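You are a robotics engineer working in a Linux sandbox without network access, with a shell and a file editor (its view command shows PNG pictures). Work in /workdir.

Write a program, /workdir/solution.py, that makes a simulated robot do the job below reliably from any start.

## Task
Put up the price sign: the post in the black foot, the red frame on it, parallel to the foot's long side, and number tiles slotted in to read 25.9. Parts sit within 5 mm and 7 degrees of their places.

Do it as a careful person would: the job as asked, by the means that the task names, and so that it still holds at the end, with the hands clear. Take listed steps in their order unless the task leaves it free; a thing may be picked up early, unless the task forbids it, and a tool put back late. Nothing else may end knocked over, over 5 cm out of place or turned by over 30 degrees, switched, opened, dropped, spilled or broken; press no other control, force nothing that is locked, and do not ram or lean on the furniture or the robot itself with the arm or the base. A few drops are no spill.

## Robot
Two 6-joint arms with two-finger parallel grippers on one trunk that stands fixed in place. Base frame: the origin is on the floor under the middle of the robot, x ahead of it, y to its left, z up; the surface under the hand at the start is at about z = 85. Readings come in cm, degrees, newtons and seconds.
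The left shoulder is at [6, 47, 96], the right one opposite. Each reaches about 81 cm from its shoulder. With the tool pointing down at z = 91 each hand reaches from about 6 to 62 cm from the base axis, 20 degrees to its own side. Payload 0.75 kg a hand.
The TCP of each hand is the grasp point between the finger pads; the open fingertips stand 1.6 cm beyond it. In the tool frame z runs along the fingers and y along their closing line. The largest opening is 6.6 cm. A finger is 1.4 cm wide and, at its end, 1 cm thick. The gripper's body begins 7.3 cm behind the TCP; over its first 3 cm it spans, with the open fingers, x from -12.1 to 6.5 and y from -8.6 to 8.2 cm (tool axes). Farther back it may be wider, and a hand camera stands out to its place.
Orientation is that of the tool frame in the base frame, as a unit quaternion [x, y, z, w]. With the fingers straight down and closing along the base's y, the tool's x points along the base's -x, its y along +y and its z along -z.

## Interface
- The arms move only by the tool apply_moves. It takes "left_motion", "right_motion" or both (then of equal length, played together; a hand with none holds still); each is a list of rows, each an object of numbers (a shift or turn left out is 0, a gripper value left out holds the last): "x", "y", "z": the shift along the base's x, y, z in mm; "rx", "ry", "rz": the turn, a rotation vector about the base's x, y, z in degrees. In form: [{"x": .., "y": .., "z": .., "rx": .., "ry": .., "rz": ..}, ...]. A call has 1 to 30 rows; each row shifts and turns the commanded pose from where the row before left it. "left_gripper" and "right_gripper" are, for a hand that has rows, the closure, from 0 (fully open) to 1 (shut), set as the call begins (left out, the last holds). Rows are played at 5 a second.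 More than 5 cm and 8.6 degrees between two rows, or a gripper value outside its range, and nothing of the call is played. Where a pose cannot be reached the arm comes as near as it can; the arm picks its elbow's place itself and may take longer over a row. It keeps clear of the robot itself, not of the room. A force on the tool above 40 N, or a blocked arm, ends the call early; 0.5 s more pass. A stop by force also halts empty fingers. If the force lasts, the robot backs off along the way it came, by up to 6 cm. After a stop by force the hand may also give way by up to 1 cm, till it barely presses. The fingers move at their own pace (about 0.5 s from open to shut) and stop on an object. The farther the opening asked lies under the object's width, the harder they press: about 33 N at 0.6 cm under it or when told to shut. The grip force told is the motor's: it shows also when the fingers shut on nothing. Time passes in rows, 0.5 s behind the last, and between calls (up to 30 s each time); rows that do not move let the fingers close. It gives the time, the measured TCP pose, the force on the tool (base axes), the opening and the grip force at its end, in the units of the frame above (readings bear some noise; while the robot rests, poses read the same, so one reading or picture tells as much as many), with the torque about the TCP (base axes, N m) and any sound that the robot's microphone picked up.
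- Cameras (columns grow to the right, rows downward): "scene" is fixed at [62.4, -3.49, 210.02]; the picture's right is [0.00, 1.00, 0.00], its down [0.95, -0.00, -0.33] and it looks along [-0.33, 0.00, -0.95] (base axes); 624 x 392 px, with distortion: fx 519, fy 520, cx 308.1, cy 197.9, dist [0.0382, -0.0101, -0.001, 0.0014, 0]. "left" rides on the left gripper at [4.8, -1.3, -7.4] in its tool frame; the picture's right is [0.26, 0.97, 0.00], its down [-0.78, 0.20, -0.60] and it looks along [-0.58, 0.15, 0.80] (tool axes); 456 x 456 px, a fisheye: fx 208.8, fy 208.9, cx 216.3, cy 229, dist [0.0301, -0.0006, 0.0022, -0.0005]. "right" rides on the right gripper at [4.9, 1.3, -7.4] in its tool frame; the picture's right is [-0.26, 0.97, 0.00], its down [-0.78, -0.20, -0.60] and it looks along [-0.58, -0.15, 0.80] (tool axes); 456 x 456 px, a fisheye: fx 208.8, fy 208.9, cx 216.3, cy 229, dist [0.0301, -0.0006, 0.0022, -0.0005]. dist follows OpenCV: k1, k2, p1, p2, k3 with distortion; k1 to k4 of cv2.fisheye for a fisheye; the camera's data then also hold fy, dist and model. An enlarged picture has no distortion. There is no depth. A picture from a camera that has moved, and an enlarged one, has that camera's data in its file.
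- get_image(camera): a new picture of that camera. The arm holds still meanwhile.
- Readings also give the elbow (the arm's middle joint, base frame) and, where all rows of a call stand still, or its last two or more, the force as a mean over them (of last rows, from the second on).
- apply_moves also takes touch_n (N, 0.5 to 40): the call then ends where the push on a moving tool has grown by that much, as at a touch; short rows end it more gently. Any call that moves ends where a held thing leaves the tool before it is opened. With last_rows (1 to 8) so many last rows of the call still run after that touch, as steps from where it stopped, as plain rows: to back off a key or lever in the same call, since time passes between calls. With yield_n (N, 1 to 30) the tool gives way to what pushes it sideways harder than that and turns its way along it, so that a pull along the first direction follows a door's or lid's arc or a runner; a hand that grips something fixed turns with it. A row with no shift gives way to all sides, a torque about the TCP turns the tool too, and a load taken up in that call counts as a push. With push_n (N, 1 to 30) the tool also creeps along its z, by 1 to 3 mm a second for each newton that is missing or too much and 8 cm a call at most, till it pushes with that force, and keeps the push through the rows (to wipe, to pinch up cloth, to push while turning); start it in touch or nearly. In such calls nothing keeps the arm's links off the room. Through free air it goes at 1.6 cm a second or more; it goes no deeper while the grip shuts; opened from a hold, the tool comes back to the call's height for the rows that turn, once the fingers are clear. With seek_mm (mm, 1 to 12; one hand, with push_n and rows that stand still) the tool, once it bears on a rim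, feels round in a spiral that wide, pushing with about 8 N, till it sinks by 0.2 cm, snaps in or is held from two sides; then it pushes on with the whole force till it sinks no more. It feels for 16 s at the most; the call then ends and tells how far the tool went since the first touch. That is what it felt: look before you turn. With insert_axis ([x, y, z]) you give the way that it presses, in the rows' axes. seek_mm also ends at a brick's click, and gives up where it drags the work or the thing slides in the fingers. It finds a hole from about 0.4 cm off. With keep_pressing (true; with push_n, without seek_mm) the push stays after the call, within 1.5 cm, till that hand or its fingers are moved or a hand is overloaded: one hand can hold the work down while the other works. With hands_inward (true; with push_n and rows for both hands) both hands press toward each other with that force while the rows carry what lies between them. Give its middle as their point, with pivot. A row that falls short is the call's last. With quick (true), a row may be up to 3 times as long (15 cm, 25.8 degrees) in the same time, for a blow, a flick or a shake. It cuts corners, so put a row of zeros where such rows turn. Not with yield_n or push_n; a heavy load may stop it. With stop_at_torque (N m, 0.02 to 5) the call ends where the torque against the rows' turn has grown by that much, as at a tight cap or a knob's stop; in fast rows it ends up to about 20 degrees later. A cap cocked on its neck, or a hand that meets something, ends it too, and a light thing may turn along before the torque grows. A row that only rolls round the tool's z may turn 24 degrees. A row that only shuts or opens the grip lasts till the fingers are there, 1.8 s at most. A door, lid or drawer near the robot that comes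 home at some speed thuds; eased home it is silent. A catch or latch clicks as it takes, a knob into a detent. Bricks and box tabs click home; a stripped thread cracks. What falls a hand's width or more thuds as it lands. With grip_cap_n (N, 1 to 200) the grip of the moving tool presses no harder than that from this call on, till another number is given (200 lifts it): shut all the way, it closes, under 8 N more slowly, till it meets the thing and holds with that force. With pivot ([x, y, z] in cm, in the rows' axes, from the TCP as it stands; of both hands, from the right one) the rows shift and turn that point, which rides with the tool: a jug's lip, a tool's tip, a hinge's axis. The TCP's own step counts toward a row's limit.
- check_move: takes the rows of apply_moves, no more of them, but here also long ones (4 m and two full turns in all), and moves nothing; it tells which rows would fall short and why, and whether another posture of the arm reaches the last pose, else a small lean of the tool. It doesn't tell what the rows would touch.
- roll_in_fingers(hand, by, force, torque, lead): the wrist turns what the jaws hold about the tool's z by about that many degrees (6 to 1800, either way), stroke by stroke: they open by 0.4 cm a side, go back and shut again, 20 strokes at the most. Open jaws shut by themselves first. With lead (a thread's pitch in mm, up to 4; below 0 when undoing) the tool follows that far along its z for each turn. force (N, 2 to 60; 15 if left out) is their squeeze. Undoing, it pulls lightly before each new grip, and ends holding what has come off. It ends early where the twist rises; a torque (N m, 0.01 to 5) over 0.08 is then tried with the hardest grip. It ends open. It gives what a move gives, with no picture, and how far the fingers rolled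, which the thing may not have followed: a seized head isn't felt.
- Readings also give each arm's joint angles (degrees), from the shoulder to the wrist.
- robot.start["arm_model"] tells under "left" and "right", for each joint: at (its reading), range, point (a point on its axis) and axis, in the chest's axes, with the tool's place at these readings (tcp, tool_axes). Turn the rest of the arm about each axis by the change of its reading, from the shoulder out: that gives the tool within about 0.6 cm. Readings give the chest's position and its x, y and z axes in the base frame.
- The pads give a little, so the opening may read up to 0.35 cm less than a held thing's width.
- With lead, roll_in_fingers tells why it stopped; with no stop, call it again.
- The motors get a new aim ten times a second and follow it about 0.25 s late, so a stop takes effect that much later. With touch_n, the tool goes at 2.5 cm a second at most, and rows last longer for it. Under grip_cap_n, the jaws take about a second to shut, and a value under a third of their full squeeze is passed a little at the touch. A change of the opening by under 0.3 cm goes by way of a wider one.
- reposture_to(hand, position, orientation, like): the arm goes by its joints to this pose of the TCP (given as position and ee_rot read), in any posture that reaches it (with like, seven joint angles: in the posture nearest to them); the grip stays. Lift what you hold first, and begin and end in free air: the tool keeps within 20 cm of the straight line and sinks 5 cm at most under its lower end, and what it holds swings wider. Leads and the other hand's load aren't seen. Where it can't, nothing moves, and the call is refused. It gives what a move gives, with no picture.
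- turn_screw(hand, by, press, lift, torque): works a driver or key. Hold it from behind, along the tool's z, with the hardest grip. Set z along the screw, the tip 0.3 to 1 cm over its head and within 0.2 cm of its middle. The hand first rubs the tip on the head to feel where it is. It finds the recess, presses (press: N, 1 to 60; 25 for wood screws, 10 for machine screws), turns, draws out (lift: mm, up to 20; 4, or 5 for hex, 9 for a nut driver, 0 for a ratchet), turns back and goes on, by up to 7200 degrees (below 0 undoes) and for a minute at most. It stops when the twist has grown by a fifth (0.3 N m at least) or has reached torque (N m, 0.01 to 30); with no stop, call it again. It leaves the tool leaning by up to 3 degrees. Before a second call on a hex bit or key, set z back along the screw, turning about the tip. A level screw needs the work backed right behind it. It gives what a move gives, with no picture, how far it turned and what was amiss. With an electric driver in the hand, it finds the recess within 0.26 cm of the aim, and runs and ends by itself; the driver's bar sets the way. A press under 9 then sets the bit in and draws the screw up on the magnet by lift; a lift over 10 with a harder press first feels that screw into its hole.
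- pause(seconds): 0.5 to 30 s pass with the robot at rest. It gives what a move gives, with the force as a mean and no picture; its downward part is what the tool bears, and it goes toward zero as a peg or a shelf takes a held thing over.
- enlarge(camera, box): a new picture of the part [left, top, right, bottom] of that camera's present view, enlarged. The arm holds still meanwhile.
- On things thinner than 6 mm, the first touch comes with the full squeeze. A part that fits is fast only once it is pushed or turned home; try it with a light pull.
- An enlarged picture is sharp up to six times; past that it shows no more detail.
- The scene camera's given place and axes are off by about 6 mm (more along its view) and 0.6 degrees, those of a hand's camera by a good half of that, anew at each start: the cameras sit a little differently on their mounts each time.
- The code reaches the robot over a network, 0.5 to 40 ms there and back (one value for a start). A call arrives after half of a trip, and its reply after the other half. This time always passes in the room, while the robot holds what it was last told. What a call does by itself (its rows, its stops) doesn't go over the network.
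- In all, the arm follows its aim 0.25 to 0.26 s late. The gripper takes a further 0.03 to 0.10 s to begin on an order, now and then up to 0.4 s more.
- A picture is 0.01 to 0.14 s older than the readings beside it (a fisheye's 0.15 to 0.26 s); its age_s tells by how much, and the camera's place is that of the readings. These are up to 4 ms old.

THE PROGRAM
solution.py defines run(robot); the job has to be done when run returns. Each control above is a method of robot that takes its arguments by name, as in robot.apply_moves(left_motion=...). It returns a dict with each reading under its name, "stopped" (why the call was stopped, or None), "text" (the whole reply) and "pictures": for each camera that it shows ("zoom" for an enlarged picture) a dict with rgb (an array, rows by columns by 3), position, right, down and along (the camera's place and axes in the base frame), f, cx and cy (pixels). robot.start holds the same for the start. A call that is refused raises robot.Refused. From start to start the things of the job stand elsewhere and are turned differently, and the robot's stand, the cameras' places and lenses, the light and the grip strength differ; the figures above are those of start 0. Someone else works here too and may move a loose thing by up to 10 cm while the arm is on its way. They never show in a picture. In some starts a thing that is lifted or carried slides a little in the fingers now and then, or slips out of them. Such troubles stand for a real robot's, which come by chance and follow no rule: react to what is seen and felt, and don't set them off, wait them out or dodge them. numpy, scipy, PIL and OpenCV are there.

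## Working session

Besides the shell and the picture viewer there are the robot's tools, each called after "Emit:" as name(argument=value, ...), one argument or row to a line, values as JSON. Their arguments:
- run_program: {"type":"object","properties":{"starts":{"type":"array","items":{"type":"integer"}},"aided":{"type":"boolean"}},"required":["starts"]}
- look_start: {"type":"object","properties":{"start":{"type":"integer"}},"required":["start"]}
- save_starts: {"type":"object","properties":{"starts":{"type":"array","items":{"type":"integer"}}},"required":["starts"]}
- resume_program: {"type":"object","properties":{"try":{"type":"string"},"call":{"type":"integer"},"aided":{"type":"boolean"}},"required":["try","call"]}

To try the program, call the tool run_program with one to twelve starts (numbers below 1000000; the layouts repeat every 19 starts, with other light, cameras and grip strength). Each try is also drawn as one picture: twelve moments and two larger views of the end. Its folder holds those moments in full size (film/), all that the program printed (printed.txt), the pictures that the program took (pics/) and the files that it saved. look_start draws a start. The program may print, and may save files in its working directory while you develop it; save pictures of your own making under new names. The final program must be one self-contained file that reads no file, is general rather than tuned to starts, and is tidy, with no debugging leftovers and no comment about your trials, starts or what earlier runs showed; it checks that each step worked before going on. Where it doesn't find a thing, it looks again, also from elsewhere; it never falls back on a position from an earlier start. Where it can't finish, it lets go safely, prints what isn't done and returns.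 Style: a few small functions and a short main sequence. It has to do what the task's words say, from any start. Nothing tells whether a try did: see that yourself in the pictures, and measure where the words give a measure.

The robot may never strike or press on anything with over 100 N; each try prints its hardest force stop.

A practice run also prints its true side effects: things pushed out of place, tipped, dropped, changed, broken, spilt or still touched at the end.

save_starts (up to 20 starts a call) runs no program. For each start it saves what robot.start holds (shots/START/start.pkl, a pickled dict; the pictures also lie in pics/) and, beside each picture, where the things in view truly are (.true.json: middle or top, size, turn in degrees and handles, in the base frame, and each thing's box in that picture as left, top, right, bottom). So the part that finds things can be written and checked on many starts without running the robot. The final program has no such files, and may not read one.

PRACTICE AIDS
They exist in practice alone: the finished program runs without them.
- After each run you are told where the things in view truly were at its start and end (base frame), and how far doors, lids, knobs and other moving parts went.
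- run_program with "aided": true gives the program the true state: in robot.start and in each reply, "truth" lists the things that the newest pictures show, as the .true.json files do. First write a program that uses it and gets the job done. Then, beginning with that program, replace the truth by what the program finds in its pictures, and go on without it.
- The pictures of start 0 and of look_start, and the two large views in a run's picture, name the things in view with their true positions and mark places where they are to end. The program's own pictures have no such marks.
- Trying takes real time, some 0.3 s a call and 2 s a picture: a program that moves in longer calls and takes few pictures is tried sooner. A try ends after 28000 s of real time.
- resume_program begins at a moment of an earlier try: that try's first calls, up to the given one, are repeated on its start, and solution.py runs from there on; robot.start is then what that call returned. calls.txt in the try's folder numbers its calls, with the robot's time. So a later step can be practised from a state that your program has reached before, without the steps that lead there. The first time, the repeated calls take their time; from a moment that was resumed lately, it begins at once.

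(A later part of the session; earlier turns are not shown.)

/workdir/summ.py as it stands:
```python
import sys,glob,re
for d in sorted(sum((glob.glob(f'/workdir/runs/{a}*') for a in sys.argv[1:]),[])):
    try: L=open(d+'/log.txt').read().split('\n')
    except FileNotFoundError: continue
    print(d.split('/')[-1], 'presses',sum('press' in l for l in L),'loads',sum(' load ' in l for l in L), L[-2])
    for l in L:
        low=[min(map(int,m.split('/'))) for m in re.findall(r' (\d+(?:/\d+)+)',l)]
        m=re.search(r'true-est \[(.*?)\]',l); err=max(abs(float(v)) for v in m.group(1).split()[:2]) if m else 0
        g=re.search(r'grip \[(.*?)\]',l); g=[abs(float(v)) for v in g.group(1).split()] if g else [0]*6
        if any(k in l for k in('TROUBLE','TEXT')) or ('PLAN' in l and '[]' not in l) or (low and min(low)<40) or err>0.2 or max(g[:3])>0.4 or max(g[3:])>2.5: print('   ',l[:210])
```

```bash
cd /workdir && python summ.py 042 && cat runs/042_start160/log.txt | head -120; ls runs/042_start160 runs/042_start160/pics | head -60
```

```text
042_start138 presses 5 loads 10 [263 560s] END cpu 76
    [169 345s]   seated tile True share 0.99 height 0.00 true-est [-0.10  0.21 -0.09] yaw 1 tilts 1 0
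042_start139 presses 7 loads 12 [336 734s] END cpu 112
    [38 94s] PLAN 0 [('foot', [-2.0, -3.0], 0)] 4s
    [46 113s] TROUBLE the foot is not where it was
    [57 125s] PLAN 0 [('foot', [-6.0, -10.0], 13)] 9s
    [125 279s] s024 load post off [-0.45 -0.07  1.03  0.29  2.50  0.03] grip [ 0.41  0.02  0.48  0.30 -2.51  0.33] 100/100/100/100 97/90/76/95 true-est [-0.07 -0.03 -0.23] yaw -1 tilts 1 0
    [137 300s] s025 load post off [ 0.17  0.03  1.13 -0.03 -1.17 -1.77] grip [ 0.37  0.00  0.54  0.98 -0.96  1.39] 100/100/100/99 100/93/98/90 true-est [-0.06 -0.04 -0.13] yaw 1 tilts 2 0
    [198 435s]   seated frame True share 0.97 height 0.00 true-est [ 0.10 -0.22 -0.10] yaw -0 tilts 0 0
    [263 574s] s039 load tile off [ 0.02 -0.14  2.14 -2.37 -0.68  1.98] grip [ 0.31  0.02  0.53 -1.26 -0.44 -0.40] 88/98/99/78 94/81/76/87 true-est [ 0.06  0.03 -0.03] yaw -2 tilts 4 3
    [272 590s] s040 load tile off [ 0.10  0.10  1.12  1.00 -0.38 -1.29] grip [0.25 0.01 0.60 0.05 0.14 0.31] 80/88/100/67 100/77/99/100 true-est [ 0.03 -0.02 -0.12] yaw -1 tilts 3 3
    [319 690s] s045 load tile off [-0.02 -0.06  1.16  0.21  0.13  0.69] grip [ 0.04  0.00 -0.15 -0.12 -0.16  1.07] 90/84/100/72 97/79/97/92 true-est [ 0.09  0.31 -0.06] yaw -2 tilts 1 0
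042_start141 presses 5 loads 10 [307 662s] END cpu 86
    [36 88s] PLAN 180 [('foot', [-3.0, -2.0], 0)] 10s
    [114 266s] TROUBLE the frame has moved
042_start142 presses 5 loads 10 [283 578s] END cpu 80
    [41 90s] PLAN 180 [('foot', [0.0, 0.0], -26)] 1s
042_start143 presses 5 loads 10 [286 613s] END cpu 78
    [38 89s] PLAN 0 [('foot', [-3.0, -2.0], -26)] 2s
042_start144 presses 7 loads 11 [301 621s] END cpu 85
    [40 84s] PLAN 0 [('frame', [0.0, -0.0], 60)] 8s
    [166 342s]   seated frame True share 0.98 height 0.00 true-est [ 0.01 -0.28 -0.10] yaw -0 tilts 0 0
042_start145 presses 5 loads 10 [261 535s] END cpu 68
042_start146 presses 5 loads 11 [302 635s] END cpu 86
    [36 79s] PLAN 0 [('foot', [-4.0, 0.0], 26)] 3s
    [127 270s] s022 load frame off [ 0.04  0.14  3.11 -3.20 -0.23  1.19] grip [-0.02 -0.02  0.03  0.47 -0.07 -0.14] 89/100/100/99 95/79/100/79 true-est [-0.26 -0.00 -0.06] yaw -0 tilts 2 0
    [143 292s] s024 load frame off [-0.01 -0.19  1.11 -0.46 -0.07  0.01] grip [-0.02 -0.02  0.01  0.40 -0.16 -0.25] 81/41/93/46 85/74/100/69 true-est [0.29 0.05 0.04] yaw -0 tilts 1 0
042_start160 presses 0 loads 0 [190 378s] END cpu 79
    [30 71s] TROUBLE the foot is not where it was
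    [61 132s] TROUBLE the foot is not where it was
    [95 196s] TROUBLE the foot is not where it was
    [127 258s] TROUBLE the foot is not where it was
    [158 312s] TROUBLE the foot is not where it was
    [189 371s] TROUBLE the foot is not where it was
    [189 371s] TROUBLE too many setbacks
042_start163 presses 6 loads 10 [315 659s] END cpu 92
    [38 80s] PLAN 180 [('frame', [0.0, -0.0], 60), ('foot', [0.0, 0.0], -13)] 6s
[4 10s] s001 find foot scene [44.91  5.97 87.08] x [-0.10 -0.99  0.00] z [0.00 0.00 1.00] 76 [45.5, 5.8, 86.9] 84.0 0
[8 19s] s002 find foot left [44.91  5.97 87.08] x [-0.10 -0.99  0.00] z [0.00 0.00 1.00] 3 [45.5, 5.8, 86.9] 84.0 0
[13 33s] s003 find foot right [44.91  5.97 87.08] x [-0.10 -0.99  0.00] z [0.00 0.00 1.00] 26 [45.5, 5.8, 86.9] 84.0 0
[15 40s] s004 find frame scene [48.23 22.51 90.58] x [-0.98  0.21  0.00] z [0.00 0.00 1.00] 94 [49.4, 21.8, 88.8] 168.0 0
[16 40s] s005 find holder scene [ 40.27 -18.76  86.36] x [ 0.04 -1.00  0.00] z [0.00 0.00 1.00] 91 [40.8, -18.9, 86.2] -87.0 0
[18 53s]   see left aside 0 tilt 30 dist 16 strain 0.00
[20 53s] s006 mount left [ 4.64 -1.08 -7.55] ['1.00', '1.00', '1.00']
[23 54s] s007 look left foot [ 1.01  0.56  0.31  0.71  2.54 -0.90] 89/90
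[26 70s]   see right aside 0 tilt 30 dist 21 strain 0.21
[28 70s] s008 mount right [ 5.05  1.27 -7.89] ['0.99', '1.00', '0.99']
[30 71s] TROUBLE the foot is not where it was
[30 71s] s009 look right foot [0.00 0.00 0.00 0.00 0.00 0.00] 5
[38 83s] s010 find foot scene [44.92  5.98 87.08] x [-0.10 -0.99  0.00] z [0.00 0.00 1.00] 73 [45.5, 5.8, 86.9] 84.0 0
[42 93s] s011 find foot left [45.00  6.38 87.08] x [-0.10 -0.99  0.00] z [0.00 0.00 1.00] 98 [45.5, 5.8, 86.9] 84.0 0
[44 100s] s012 find frame scene [48.19 22.45 90.58] x [-0.98  0.21  0.00] z [0.00 0.00 1.00] 94 [49.4, 21.8, 88.8] 168.0 0
[46 100s] s013 find holder scene [ 40.24 -18.52  86.36] x [ 0.05 -1.00  0.00] z [0.00 0.00 1.00] 99 [40.8, -18.9, 86.2] -87.0 0
[48 114s]   see left aside 0 tilt 30 dist 16 strain 0.00
[50 114s] s014 mount left [ 4.66 -1.08 -7.53] ['1.00', '1.00', '0.99']
[53 115s] s015 look left foot [ 0.30  0.26  0.09  0.10 -0.55  0.24] 91/88
[57 131s]   see right aside 10 tilt 29 dist 21 strain 0.31
[59 131s] s016 mount right [ 5.05  1.25 -7.90] ['0.99', '0.99', '1.00']
[61 132s] TROUBLE the foot is not where it was
[61 132s] s017 look right foot [0.00 0.00 0.00 0.00 0.00 0.00] 14
[70 145s] s018 find foot scene [44.92  5.97 87.08] x [-0.10 -0.99  0.00] z [0.00 0.00 1.00] 74 [45.5, 5.8, 86.9] 84.0 0
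[75 155s] s019 find foot left [44.91  6.41 87.08] x [-0.09 -1.00  0.00] z [0.00 0.00 1.00] 65 [45.5, 5.8, 86.9] 84.0 0
[77 164s] s020 find frame scene [48.20 22.45 90.58] x [-0.98  0.21  0.00] z [0.00 0.00 1.00] 96 [49.4, 21.8, 88.8] 168.0 0
[79 164s] s021 find holder scene [ 40.23 -18.53  86.36] x [ 0.05 -1.00  0.00] z [0.00 0.00 1.00] 96 [40.8, -18.9, 86.2] -87.0 0
[82 177s]   see left aside 10 tilt 30 dist 21 strain 0.00
[84 177s] s022 mount left [ 4.66 -1.09 -7.53] ['1.00', '1.00', '0.99']
[87 178s] s023 look left foot [ 0.29  0.08  0.55  0.01 -0.70 -0.15] 83/89
[91 194s]   see right aside 0 tilt 30 dist 21 strain 0.22
[93 194s] s024 mount right [ 5.05  1.25 -7.90] ['0.99', '1.00', '0.98']
[95 196s] TROUBLE the foot is not where it was
[95 196s] s025 look right foot [0.00 0.00 0.00 0.00 0.00 0.00] 17
[103 207s] s026 find foot scene [44.91  5.97 87.08] x [-0.10 -0.99  0.00] z [0.00 0.00 1.00] 72 [45.5, 5.8, 86.9] 84.0 0
[108 217s] s027 find foot left [44.86  6.47 87.08] x [-0.10 -1.00  0.00] z [0.00 0.00 1.00] 69 [45.5, 5.8, 86.9] 84.0 0
[110 228s] s028 find frame scene [48.20 22.45 90.58] x [-0.98  0.21  0.00] z [0.00 0.00 1.00] 96 [49.4, 21.8, 88.8] 168.0 0
[112 228s] s029 find holder scene [ 40.27 -18.80  86.36] x [ 0.04 -1.00  0.00] z [0.00 0.00 1.00] 91 [40.8, -18.9, 86.2] -87.0 0
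[114 239s]   see left aside 10 tilt 30 dist 16 strain 0.00
[116 239s] s030 mount left [ 4.66 -1.07 -7.54] ['1.00', '1.00', '1.00']
[119 241s] s031 look left foot [ 0.24  0.03 -0.25 -0.14 -0.16 -0.05] 97/92
[123 256s]   see right aside 10 tilt 30 dist 21 strain 0.25
[125 256s] s032 mount right [ 5.05  1.24 -7.90] ['0.99', '0.96', '0.94']
[127 258s] TROUBLE the foot is not where it was
[127 258s] s033 look right foot [0.00 0.00 0.00 0.00 0.00 0.00] 33
[136 270s] s034 find foot scene [44.91  5.97 87.08] x [-0.10 -0.99  0.00] z [0.00 0.00 1.00] 72 [45.5, 5.8, 86.9] 84.0 0
[140 279s] s035 find foot left [45.14  6.28 87.08] x [-0.10 -0.99  0.00] z [0.00 0.00 1.00] 98 [45.5, 5.8, 86.9] 84.0 0
[142 286s] s036 find frame scene [48.20 22.45 90.58] x [-0.98  0.21  0.00] z [0.00 0.00 1.00] 97 [49.4, 21.8, 88.8] 168.0 0
[143 286s] s037 find holder scene [ 40.26 -18.79  86.36] x [ 0.05 -1.00  0.00] z [0.00 0.00 1.00] 98 [40.8, -18.9, 86.2] -87.0 0
[145 295s]   see left aside 10 tilt 30 dist 16 strain 0.00
[147 295s] s038 mount left [ 4.66 -1.07 -7.54] ['1.00', '0.99', '1.00']
[150 296s] s039 look left foot [-0.07  0.08 -0.05 -0.11 -0.24  0.16] 99/94
[154 311s]   see right aside 19 tilt 29 dist 20 strain 0.41
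[156 311s] s040 mount right [ 5.05  1.24 -7.91] ['0.99', '0.97', '0.94']
[158 312s] TROUBLE the foot is not where it was
[158 312s] s041 look right foot [0.00 0.00 0.00 0.00 0.00 0.00] 3
[167 325s] s042 find foot scene [44.91  5.97 87.08] x [-0.10 -1.00  0.00] z [0.00 0.00 1.00] 74 [45.5, 5.8, 86.9] 84.0 0
[171 333s] s043 find foot left [45.01  6.30 87.08] x [-0.10 -1.00  0.00] z [0.00 0.00 1.00] 94 [45.5, 5.8, 86.9] 84.0 0
[173 341s] s044 find frame scene [48.20 22.46 90.58] x [-0.98  0.21  0.00] z [0.00 0.00 1.00] 96 [49.4, 21.8, 88.8] 168.0 0
[175 341s] s045 find holder scene [ 40.24 -18.53  86.36] x [ 0.05 -1.00  0.00] z [0.00 0.00 1.00] 97 [40.8, -18.9, 86.2] -87.0 0
[177 353s]   see left aside 0 tilt 30 dist 16 strain 0.00
[179 353s] s046 mount left [ 4.66 -1.07 -7.53] ['1.00', '1.00', '1.00']
[182 354s] s047 look left foot [ 0.06 -0.05 -0.00 -0.09 -0.30 -0.17] 92/92
[185 370s]   see right aside 0 tilt 30 dist 21 strain 0.25
[187 370s] s048 mount right [ 5.05  1.25 -7.90] ['0.99', '1.00', '0.98']
[189 371s] TROUBLE the foot is not where it was
[189 371s] s049 look right foot [0.00 0.00 0.00 0.00 0.00 0.00] 3
[189 371s] TROUBLE too many setbacks
[190 378s] END cpu 79
runs/042_start160:
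calls.txt
film
film.png
log.txt
pics
printed.txt
s001.pkl
s002.pkl
s003.pkl
s004.pkl
s005.pkl
s006.pkl
s007.pkl
s008.pkl
s009.pkl
s010.pkl
s011.pkl
s012.pkl
s013.pkl
s014.pkl
s015.pkl
s016.pkl
s017.pkl
s018.pkl
s019.pkl
s020.pkl
s021.pkl
s022.pkl
s023.pkl
s024.pkl
s025.pkl
s026.pkl
s027.pkl
s028.pkl
s029.pkl
s030.pkl
s031.pkl
s032.pkl
s033.pkl
s034.pkl
s035.pkl
s036.pkl
s037.pkl
s038.pkl
s039.pkl
s040.pkl
s041.pkl
s042.pkl
s043.pkl
s044.pkl
s045.pkl
s046.pkl
s047.pkl
s048.pkl
s049.pkl
solution.py

runs/042_start160/pics:
000_left.json
```

```bash
cd /workdir && wc -l src/*.py && cat src/a_geometry.py src/b_parts.py src/c_vision.py
```

```text
  149 src/a_geometry.py
   67 src/b_parts.py
  234 src/c_vision.py
  258 src/d_arm.py
   91 src/e_find.py
  188 src/f_bench.py
  202 src/g_plan.py
  282 src/h_job.py
 1471 total
"""Put up the price sign: the post in the foot, the frame on the post, then the tiles that read 25.9.

The parts are found by fitting their shapes to the edges in the pictures. One hand carries a part while the other
hand's camera watches it over its seat; every step is checked by a look and taken again if it did not work.
"""
import contextlib
import itertools

import cv2
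import numpy as np
from scipy.linalg import block_diag
from scipy.spatial import ConvexHull
from scipy.spatial.transform import Rotation


# ---------------------------------------------------------------- poses (4 x 4 matrices, cm and degrees)

def shift(x=0.0, y=0.0, z=0.0):
    pose = np.eye(4)
    pose[:3, 3] = x, y, z
    return pose


def turn(x=0.0, y=0.0, z=0.0):
    """The pose of a rotation vector."""
    pose = np.eye(4)
    pose[:3, :3] = cv2.Rodrigues(np.radians([x, y, z]))[0]
    return pose


def from_vector(vector):
    return shift(*vector[:3]) @ turn(*vector[3:])


def to_vector(pose):
    return np.r_[pose[:3, 3], Rotation.from_matrix(pose[:3, :3]).as_rotvec(degrees=True)]


def inverse(pose):
    return np.linalg.inv(pose)


def apply(pose, points):
    return np.asarray(points, float) @ pose[:3, :3].T + pose[:3, 3]


def wrap(angle):
    return (angle + 180.0) % 360.0 - 180.0


def bearing(vector):
    return np.degrees(np.arctan2(vector[1], vector[0]))


def yaw_of(pose):
    return bearing(pose[:3, 0])


def unit(vectors):
    return vectors / (np.linalg.norm(vectors, axis=-1, keepdims=True) + 1e-12)


# ---------------------------------------------------------------- shapes

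class Shape:
    """A union of convex solids, with its faces' planes and with points along its edges.

    colour is the way in which the logarithm of its red, green and blue differs from what lies round it.
    The rough solids take up room and hide things, but their edges are not looked for.
    """

    def __init__(self, solids, colour, rough=(), creases=True):
        self.colour, self.creases = np.array(colour, float), creases
        self.solids = [np.array(corners, float) for corners in [*solids, *rough]]
        self.corners = np.vstack(self.solids)
        self.planes = np.tile([0.0, 0.0, 1.0, -1e3], (len(self.solids), 12, 1))
        samples, first = [], 0
        for index, corners in enumerate(self.solids):
            planes = ConvexHull(corners).equations
            planes = planes[np.unique(planes.round(4) + 0.0, axis=0, return_index=True)[1]]
            self.planes[index, :len(planes)] = planes
            on = np.abs(corners @ planes[:, :3].T + planes[:, 3]) < 1e-3
            for a, b in itertools.combinations(range(len(corners)), 2):
                length = np.linalg.norm(corners[a] - corners[b])
                if index < len(solids) and (on[a] & on[b]).sum() >= 2 and length > 0.05:
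                    count = int(np.ceil(length / 0.15))
                    samples += [(first + a, first + b, (k + 0.5) / count) for k in range(count)]
            first += len(corners)
        self.a, self.b, self.share = (np.array(column) for column in zip(*samples))
        span = self.corners[self.b] - self.corners[self.a]
        self.points = self.corners[self.a] + self.share[:, None] * span
        self.tangents = unit(span)


def block(x, y, z, bevel=(0, 0, 0, 0), rise=0.0):
    """A box over the ranges x, y, z; over the last rise its four sides lean in by bevel."""
    corners = list(itertools.product(x, y, (z[0], z[1] - rise)))
    if rise:
        corners += itertools.product((x[0] + bevel[0], x[1] - bevel[1]), (y[0] + bevel[2], y[1] - bevel[3]), [z[1]])
    return corners


def socket(x, y, inner, outer, z, mouth, rise):
    """Four walls round a hole at x, y (half sizes inner and outer) that widens by mouth over the last rise."""
    rings = [(inner, z[0]), (outer, z[0]), (inner, z[1] - rise), (np.add(inner, mouth), z[1]), (outer, z[1])]
    signs = [(1, 1), (-1, 1), (-1, -1), (1, -1), (1, 1)]
    return [[(x + sx * half[0], y + sy * half[1], height) for half, height in rings for sx, sy in signs[k:k + 2]]
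            for k in range(4)]


class Body:
    """A shape (or a bare frame of reference) that rides on its parent; home, if set, is its likeliest pose."""

    def __init__(self, name, shape=None, parent=None, pose=None, home=None):
        self.name, self.shape, self.parent, self.home = name, shape, parent, home
        self.pose = np.eye(4) if pose is None else pose

    @property
    def world(self):
        return self.pose if self.parent is None else self.parent.world @ self.pose

    @property
    def root(self):
        return self if self.parent is None else self.parent.root

    def ride_on(self, parent):
        self.pose = self.world if parent is None else inverse(parent.world) @ self.world
        self.parent = parent

    def rides_on(self, bodies):
        return self in bodies or (self.parent is not None and self.parent.rides_on(bodies))


def poses_of(bodies):
    return {body: (body.parent, body.pose, body.home) for body in bodies}


def restore(poses):
    for body, state in poses.items():
        body.parent, body.pose, body.home = state


def corners_of(bodies, margin=0.0):
    corners = np.vstack([apply(body.world, body.shape.corners) for body in bodies])
    return around(corners, margin)


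def around(points, margin):
    return (np.atleast_2d(points)[:, None] + margin * np.vstack([np.eye(3), -np.eye(3)])).reshape(-1, 3)


# ---------------------------------------------------------------- the parts (origin under the middle, front towards -y)

BENCH = 85.0
RED, YELLOW, DARK, PLAIN = (1, -1, 0), (0, 1, -1), (-1 / 3, -1 / 3, -1 / 3), (0, 0, 0)
SLOTS = (-3.3, 1.11, 6.21)
POCKETS = [(x, y) for y in (-2.8, 2.8) for x in (-4.3, 1.9, 8.1)]
POST_POCKET = (-9.9, 0.0)


def frame_solids():
    """The bar, the back, and the ribs and front lips between the slots."""
    solids = [block((-8.8, 8.8), (-1.19, 1.19), (0, 3)),
              block((-8.8, 8.8), (0.235, 0.6), (3, 7.7), (0, 0, 0.19, 0), 0.3)]
    ribs, lips = ([-8.8, *(x + end * half for x in SLOTS for end in (-1, 1)), 8.8] for half in (2.04, 1.74))
    for k in range(4):
        solids.append(block(ribs[2 * k:2 * k + 2], (-0.235, 0.235), (3, 7.39),
                            (0.13 * (k > 0), 0.13 * (k < 3), 0, 0), 0.17))
        solids.append(block(lips[2 * k:2 * k + 2], (-0.55, -0.235), (3, 7.39), (0, 0, 0, 0.14), 0.2))
    return solids


def holder_solids():
    """The plate and the pockets of the tiles and of the post."""
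    pockets = [(x, y, 2.5, 0.76) for x, y in POCKETS] + [(*POST_POCKET, 1.38, 1.38)]
    return [block((-11.85, 11.85), (-4.6, 4.6), (0.12, 0.6))] + [
        block((x - a, x + a), (y - b, y + b), (0.6, 2.4)) for x, y, a, b in pockets]


def finger_solid(start, end):
    """The stretch of a finger between two distances from its tip; its pad lies at y = 0."""
    return [(side * x, y, 1.6 - d) for d in (start, end) for side in (-1, 1)
            for x, y in ((0.5 + 0.302 * d, 0.072 * d), (0.475 + 0.194 * d, 0.09 + 0.46 * d))]


FOOT = Shape([block((-6.43, 6.43), (-4.93, 4.93), (0.8, 1.15)),
              *socket(0, 0, (0.88, 0.88), (1.355, 1.355), (1.15, 3.8), 0.475, 0.48)], DARK,
             rough=[block((-6.43, 6.43), (-4.93, 4.93), (0, 0.8))])
POST = Shape([block((-0.8, 0.8), (-0.8, 0.8), (0, 11), (0.15,) * 4, 0.15)], PLAIN)
FRAME = Shape(frame_solids(), RED)
TILE = Shape([block((-2, 2), (-0.2, 0.2), (0, 6.6))], YELLOW)
HOLDER = Shape(holder_solids(), PLAIN)
FINGER = Shape([finger_solid(0, 4)], DARK, creases=False,
               rough=[finger_solid(4, 6), block((-3.2, 3.2), (0.4, 2.5), (-7.3, -4.4))])
PALM = Shape([block((-12.1, 3.5), (-8.6, 8.6), (-12, -7.3)), block((3, 6.8), (-3.6, 3.6), (-11, -6.4)),
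              block((-4.5, 4.5), (-4.5, 4.5), (-24, -12))], DARK)
LYING = {FRAME: shift(0, 1.5, 1.19) @ turn(x=90),  # how the parts rest on the bench once they have fallen over
         POST: shift(-5.5, 0, 0.8) @ turn(z=90) @ turn(x=90)}


def lies(part):
    return part.world[2, 2] < 0.7


def gap_between(one, other):
    """About how far two bodies are apart (below 0 where they overlap)."""
    gap = np.inf
    for a, b in ((one, other), (other, one)):
        points = apply(inverse(b.world) @ a.world, np.vstack([a.shape.corners, a.shape.points[::3]]))
        outside = np.maximum(b.shape.corners.min(axis=0) - points, points - b.shape.corners.max(axis=0)).max(axis=1)
        near = points[outside < outside.min() + 4]
        if outside.min() > 6:
            return outside.min()
        planes = b.shape.planes
        gap = min(gap, (planes[..., :3] @ near.T + planes[..., 3:]).max(axis=1).min())
    return gap


# ---------------------------------------------------------------- fitting shapes to pictures

class Picture:
    """A picture with its lens; camera is the Body whose axes are the picture's right, down and along."""

    def __init__(self, data, camera):
        self.data, self.camera = data, camera
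        self.rgb = np.asarray(data["rgb"])
        self.size = np.array(self.rgb.shape[1::-1])
        self.focal = np.array([data["f"], data.get("fy", data["f"])])
        self.centre = np.array([data["cx"], data["cy"]])

    def project(self, points):
        """Pixels of points that are given in the camera's axes."""
        model, k = self.data.get("model"), self.data.get("dist")
        if model == "fisheye":
            angle = np.arctan2(np.hypot(points[:, 0], points[:, 1]), points[:, 2])
            flat = unit(points[:, :2]) * (angle * np.polyval([*k[::-1], 1], angle ** 2))[:, None]
        else:
            flat = points[:, :2] / np.maximum(points[:, 2:], 1e-3)
            if model == "radial":
                r2 = np.minimum((flat ** 2).sum(axis=1, keepdims=True), 2.0)
                skew = np.array([k[3], k[2]])
                flat = flat * (np.polyval([k[4], k[1], k[0], 1], r2) + 2 * (flat @ skew)[:, None]) + r2 * skew
        return flat * self.focal + self.centre

    def pixels(self, world_points):
        return self.project(apply(inverse(self.camera.world), np.atleast_2d(world_points)))

    def shows(self, pixels, margin=2):
        inside = ((pixels > margin) & (pixels < self.size - 1 - margin)).all(axis=1)
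        if self.data.get("model") == "fisheye":
            inside &= np.linalg.norm(pixels - self.centre, axis=1) < 1.08 * self.focal[0] - margin
        return inside

    def shades(self, pixels, blur=0.0):
        """The logarithm of the colour at an array (rows, columns, 2) of pixels."""
        image = self.rgb.astype(np.float32)
        image = cv2.GaussianBlur(image, (0, 0), blur) if blur > 0.5 else image
        pixels = pixels.astype(np.float32)
        return np.log(8 + cv2.remap(image, pixels[..., 0], pixels[..., 1], cv2.INTER_LINEAR,
                                    borderMode=cv2.BORDER_REPLICATE))


def cast(camera, bodies, rays):
    """Distance, body number (-1 for none) and face normal where rays from the camera first hit."""
    depth, which, normal = np.full(len(rays), np.inf), np.full(len(rays), -1), np.zeros((len(rays), 3))
    for number, body in enumerate(bodies):
        seen_from = inverse(body.world) @ camera.world
        eye, local = seen_from[:3, 3], rays @ seen_from[:3, :3].T
        for corners, planes in zip(body.shape.solids, body.shape.planes):
            middle = corners.mean(axis=0)
            near = np.flatnonzero(((middle - eye) ** 2).sum() - (local @ (middle - eye)) ** 2
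                                  < ((corners - middle) ** 2).sum(axis=1).max())
            slope = local[near] @ planes[:, :3].T + 1e-12
            reach = -(planes[:, :3] @ eye + planes[:, 3]) / slope
            entries = np.where(slope < 0, reach, -np.inf)
            entry = entries.max(axis=1)
            hit = (entry > 0) & (entry < np.where(slope > 0, reach, np.inf).min(axis=1)) & (entry < depth[near])
            depth[near[hit]], which[near[hit]] = entry[hit], number
            normal[near[hit]] = planes[entries[hit].argmax(axis=1), :3]
    return depth, which, normal


class Edges:
    """The edge points of some bodies that a picture should show, given all bodies that may hide them."""

    def __init__(self, picture, bodies, hiding):
        self.picture, self.bodies = picture, bodies
        view = inverse(picture.camera.world)
        parts = [self.candidates(number, view @ body.world) for number, body in enumerate(bodies)]
        owner, index, points, tangents = (np.concatenate(column) for column in zip(*parts))
        across = unit(np.cross(points, tangents))
        distance = np.linalg.norm(points, axis=1)
        rays, aside = unit(points), across * 0.7 / picture.focal[0]
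        everything = bodies + [body for body in hiding if body not in bodies]
        depth, which, normal = (np.split(column, 3) for column in
                                cast(picture.camera, everything, unit(np.vstack([rays, rays - aside, rays + aside]))))
        crease = (normal[1] * normal[2]).sum(axis=1) < 0.95
        gap = np.abs(np.minimum(depth[1], 1e3) - np.minimum(depth[2], 1e3)) > 0.5
        inner = (crease | gap) & np.array([body.shape.creases for body in bodies])[owner]
        keep = ((depth[0] > distance - 0.03) & ((which[1] == owner) | (which[2] == owner))
                & ((which[1] != which[2]) | inner))
        colours = np.array([body.shape.colour for body in everything] + [np.zeros(3)])
        self.owner, self.index = owner[keep], index[keep]
        self.contrast = (colours[which[2]] - colours[which[1]])[keep]
        self.outline = (which[1] != which[2])[keep]
        points, tangents, across = points[keep], tangents[keep], across[keep]
        self.start = picture.project(points)
        self.along = unit(picture.project(points + 0.01 * tangents) - self.start)
        self.normal = self.along[:, ::-1] * [-1, 1]
        self.normal *= np.sign(((picture.project(points + 0.01 * across) - self.start) * self.normal)
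                               .sum(axis=1, keepdims=True))

    def candidates(self, number, pose):
        """A body's edge points within the picture, thinned to about one in six pixels of each edge."""
        shape = self.bodies[number].shape
        points = apply(pose, shape.points)
        pixels = self.picture.project(points)
        index = np.flatnonzero(self.picture.shows(pixels) & (points[:, 2] > 1))
        cell = (pixels[index] // 6) @ [1, 200] + 4e4 * (shape.a[index] * 1e3 + shape.b[index])
        index = index[np.unique(cell, return_index=True)[1]]
        return np.full(len(index), number), index, points[index], shape.tangents[index] @ pose[:3, :3].T

    def offsets(self):
        """How far the edges have moved along their normals since they were sampled, in pixels."""
        view, points = inverse(self.picture.camera.world), np.zeros((len(self.owner), 3))
        for number, body in enumerate(self.bodies):
            own = self.owner == number
            points[own] = apply(view @ body.world, body.shape.points[self.index[own]])
        return ((self.picture.project(points) - self.start) * self.normal).sum(axis=1)

    def evidence(self, step):
        """For each point, how much the picture looks like its edge at the offsets step * STEPS, 0 to 1."""
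        if not len(self.owner):
            return np.zeros((0, len(STEPS)))
        reach = step * np.arange(STEPS[0] - 2, STEPS[-1] + 3)
        line = self.start[:, None] + reach[:, None] * self.normal[:, None]
        shades = np.mean([self.picture.shades(line + k * self.along[:, None], 0.6 * step) for k in (-2, 0, 2)], axis=0)
        change = (shades[:, 4:] + shades[:, 3:-1] - shades[:, 1:-3] - shades[:, :-4]) / 2
        known = np.abs(self.contrast).sum(axis=1) > 0
        signed = np.maximum((change * self.contrast[:, None]).sum(axis=2), 0)
        plain = np.linalg.norm(change, axis=2) * np.where(self.outline | (step < 1), 1.0, 0.3)[:, None]
        strength = np.where(known[:, None], signed, plain)
        visible = self.picture.shows(line[:, 2:-2].reshape(-1, 2), step).reshape(strength.shape)
        return visible * strength / (strength + 0.25)


STEPS = np.arange(-16, 17)


def nearest_peaks(evidence, expected, width):
    """The place (in steps) and strength of each row's best peak near its expected place."""
    inner = evidence[:, 1:-1]
    peak = (inner > evidence[:, :-2]) & (inner >= evidence[:, 2:])
    best = 1 + (peak * inner ** 2 * np.exp(-0.5 * ((STEPS[1:-1] - expected[:, None]) / width) ** 2)).argmax(axis=1)
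    rows = np.arange(len(best))
    before, top, after = (evidence[rows, best + k] for k in (-1, 0, 1))
    fraction = np.clip(0.5 * (after - before) / (2 * top - before - after + 1e-9), -0.5, 0.5)
    return STEPS[best] + fraction, top * peak[rows, best - 1]


def best_guess(evidence, slopes, trials=3000):
    """The change (in units of the priors) that lays most edges on evidence, by narrowing random search."""
    random, centre = np.random.default_rng(0), np.zeros(slopes.shape[1])
    rows = random.permutation(len(slopes))[:400]
    table = np.pad(evidence[rows] ** 2, ((0, 0), (1, 1)))
    for spread in (1.3, 0.5, 0.2):
        guesses = np.vstack([centre, centre + spread * random.normal(size=(trials, len(centre)))])
        columns = np.clip(np.rint(guesses @ slopes[rows].T).astype(int) - STEPS[0] + 1, 0, table.shape[1] - 1)
        score = table[np.arange(len(rows)), columns].mean(axis=1) - 0.002 * (guesses ** 2).sum(axis=1)
        centre = guesses[score.argmax()]
    return centre


def fit(pictures, bodies, free, hiding=(), search=True, scatter=None):
    """Move the free bodies till the edges of the given bodies lie on those in the pictures.

    free maps a body to the uncertainty of its pose in its own axes: a covariance, or six spreads (0 for what is fixed).
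    With scatter (a random generator) the fit starts from anywhere within that uncertainty.
    """
    anchors = {body: body.pose if body.home is None else body.home for body in free}
    basis = block_diag(*(np.linalg.cholesky(d) if np.ndim(d) == 2 else np.diag(d) for d in free.values()))
    basis = basis[:, basis.any(axis=0)]

    def place(state):
        for body, part in zip(free, (basis @ state).reshape(-1, 6)):
            body.pose = anchors[body] @ from_vector(part)

    size = basis.shape[1]
    state = np.linalg.pinv(basis) @ np.concatenate([to_vector(inverse(anchors[body]) @ body.pose) for body in free])
    state, step = state + (scatter.normal(size=size) if scatter else 0), None
    place(state)
    for level in range(6):
        edges = [Edges(picture, bodies, hiding) for picture in pictures]
        slopes = []
        for nudge in 0.01 * np.eye(size):
            place(state + nudge)
            slopes.append(np.concatenate([edge.offsets() for edge in edges]) / 0.01)
        slopes = np.array(slopes).T
        moving = np.linalg.norm(slopes, axis=1) > 1e-3
        if moving.sum() < 10:
            break
        slopes = slopes[moving]
        last = step is not None and step <= 0.5
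        if step is None:
            step = np.clip(np.linalg.norm(slopes, axis=1).mean() / 5, 0.5, 9) if search else 1.5
        else:
            step = max(step / 2.5, 0.5)
        evidence, slopes = np.vstack([edge.evidence(step) for edge in edges])[moving], slopes / step
        change = best_guess(evidence, slopes) if search and level == 0 else np.zeros(size)
        for width in (3.0, 2.5, 2.0, 2.0):
            expected = slopes @ change
            found, strength = nearest_peaks(evidence, expected, width)
            weight = 0.5 * strength ** 2 / (1 + ((found - expected) / (0.6 * width)) ** 2) ** 2
            change = np.linalg.solve((slopes.T * weight) @ slopes + np.eye(size),
                                     (slopes.T * weight) @ found - state)
        state = state + change
        place(state)
        if last:
            break
    place(state)


def agreement(pictures, bodies, hiding=(), inner=False):
    """The share of the bodies' outlines (and inner edges) that the pictures show where they are thought to be."""
    hits = []
    for picture in pictures:
        edges = Edges(picture, bodies, hiding)
        step = max(0.6, 0.04 * picture.focal[0] / np.linalg.norm((bodies[0].world - picture.camera.world)[:3, 3]))
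        found, strength = nearest_peaks(edges.evidence(step), np.zeros(len(edges.owner)), 3.0)
        hits += list(((np.abs(found) < 2.5) & (strength > 0.2))[edges.outline | inner])
    return sum(hits) / max(len(hits), 20)


def best_fit(pictures, bodies, free, hiding, tries=6):
    """Fit from one start after another till the pictures agree well; keep the best and tell its agreement."""
    start, found, random = poses_of(free), [], np.random.default_rng(0)
    for attempt in range(tries):
        restore(start)
        fit(pictures, bodies, free, hiding, search=attempt > 0, scatter=random if attempt > 1 else None)
        found.append((agreement(pictures, bodies, hiding), poses_of(free)))
        if found[-1][0] > 0.95:
            break
    return keep_best(found)


def keep_best(found):
    """Of pairs of an agreement and poses, take up the poses with the best agreement, and tell it."""
    share, poses = max(found, key=lambda pair: pair[0])
    restore(poses)
    return share
```

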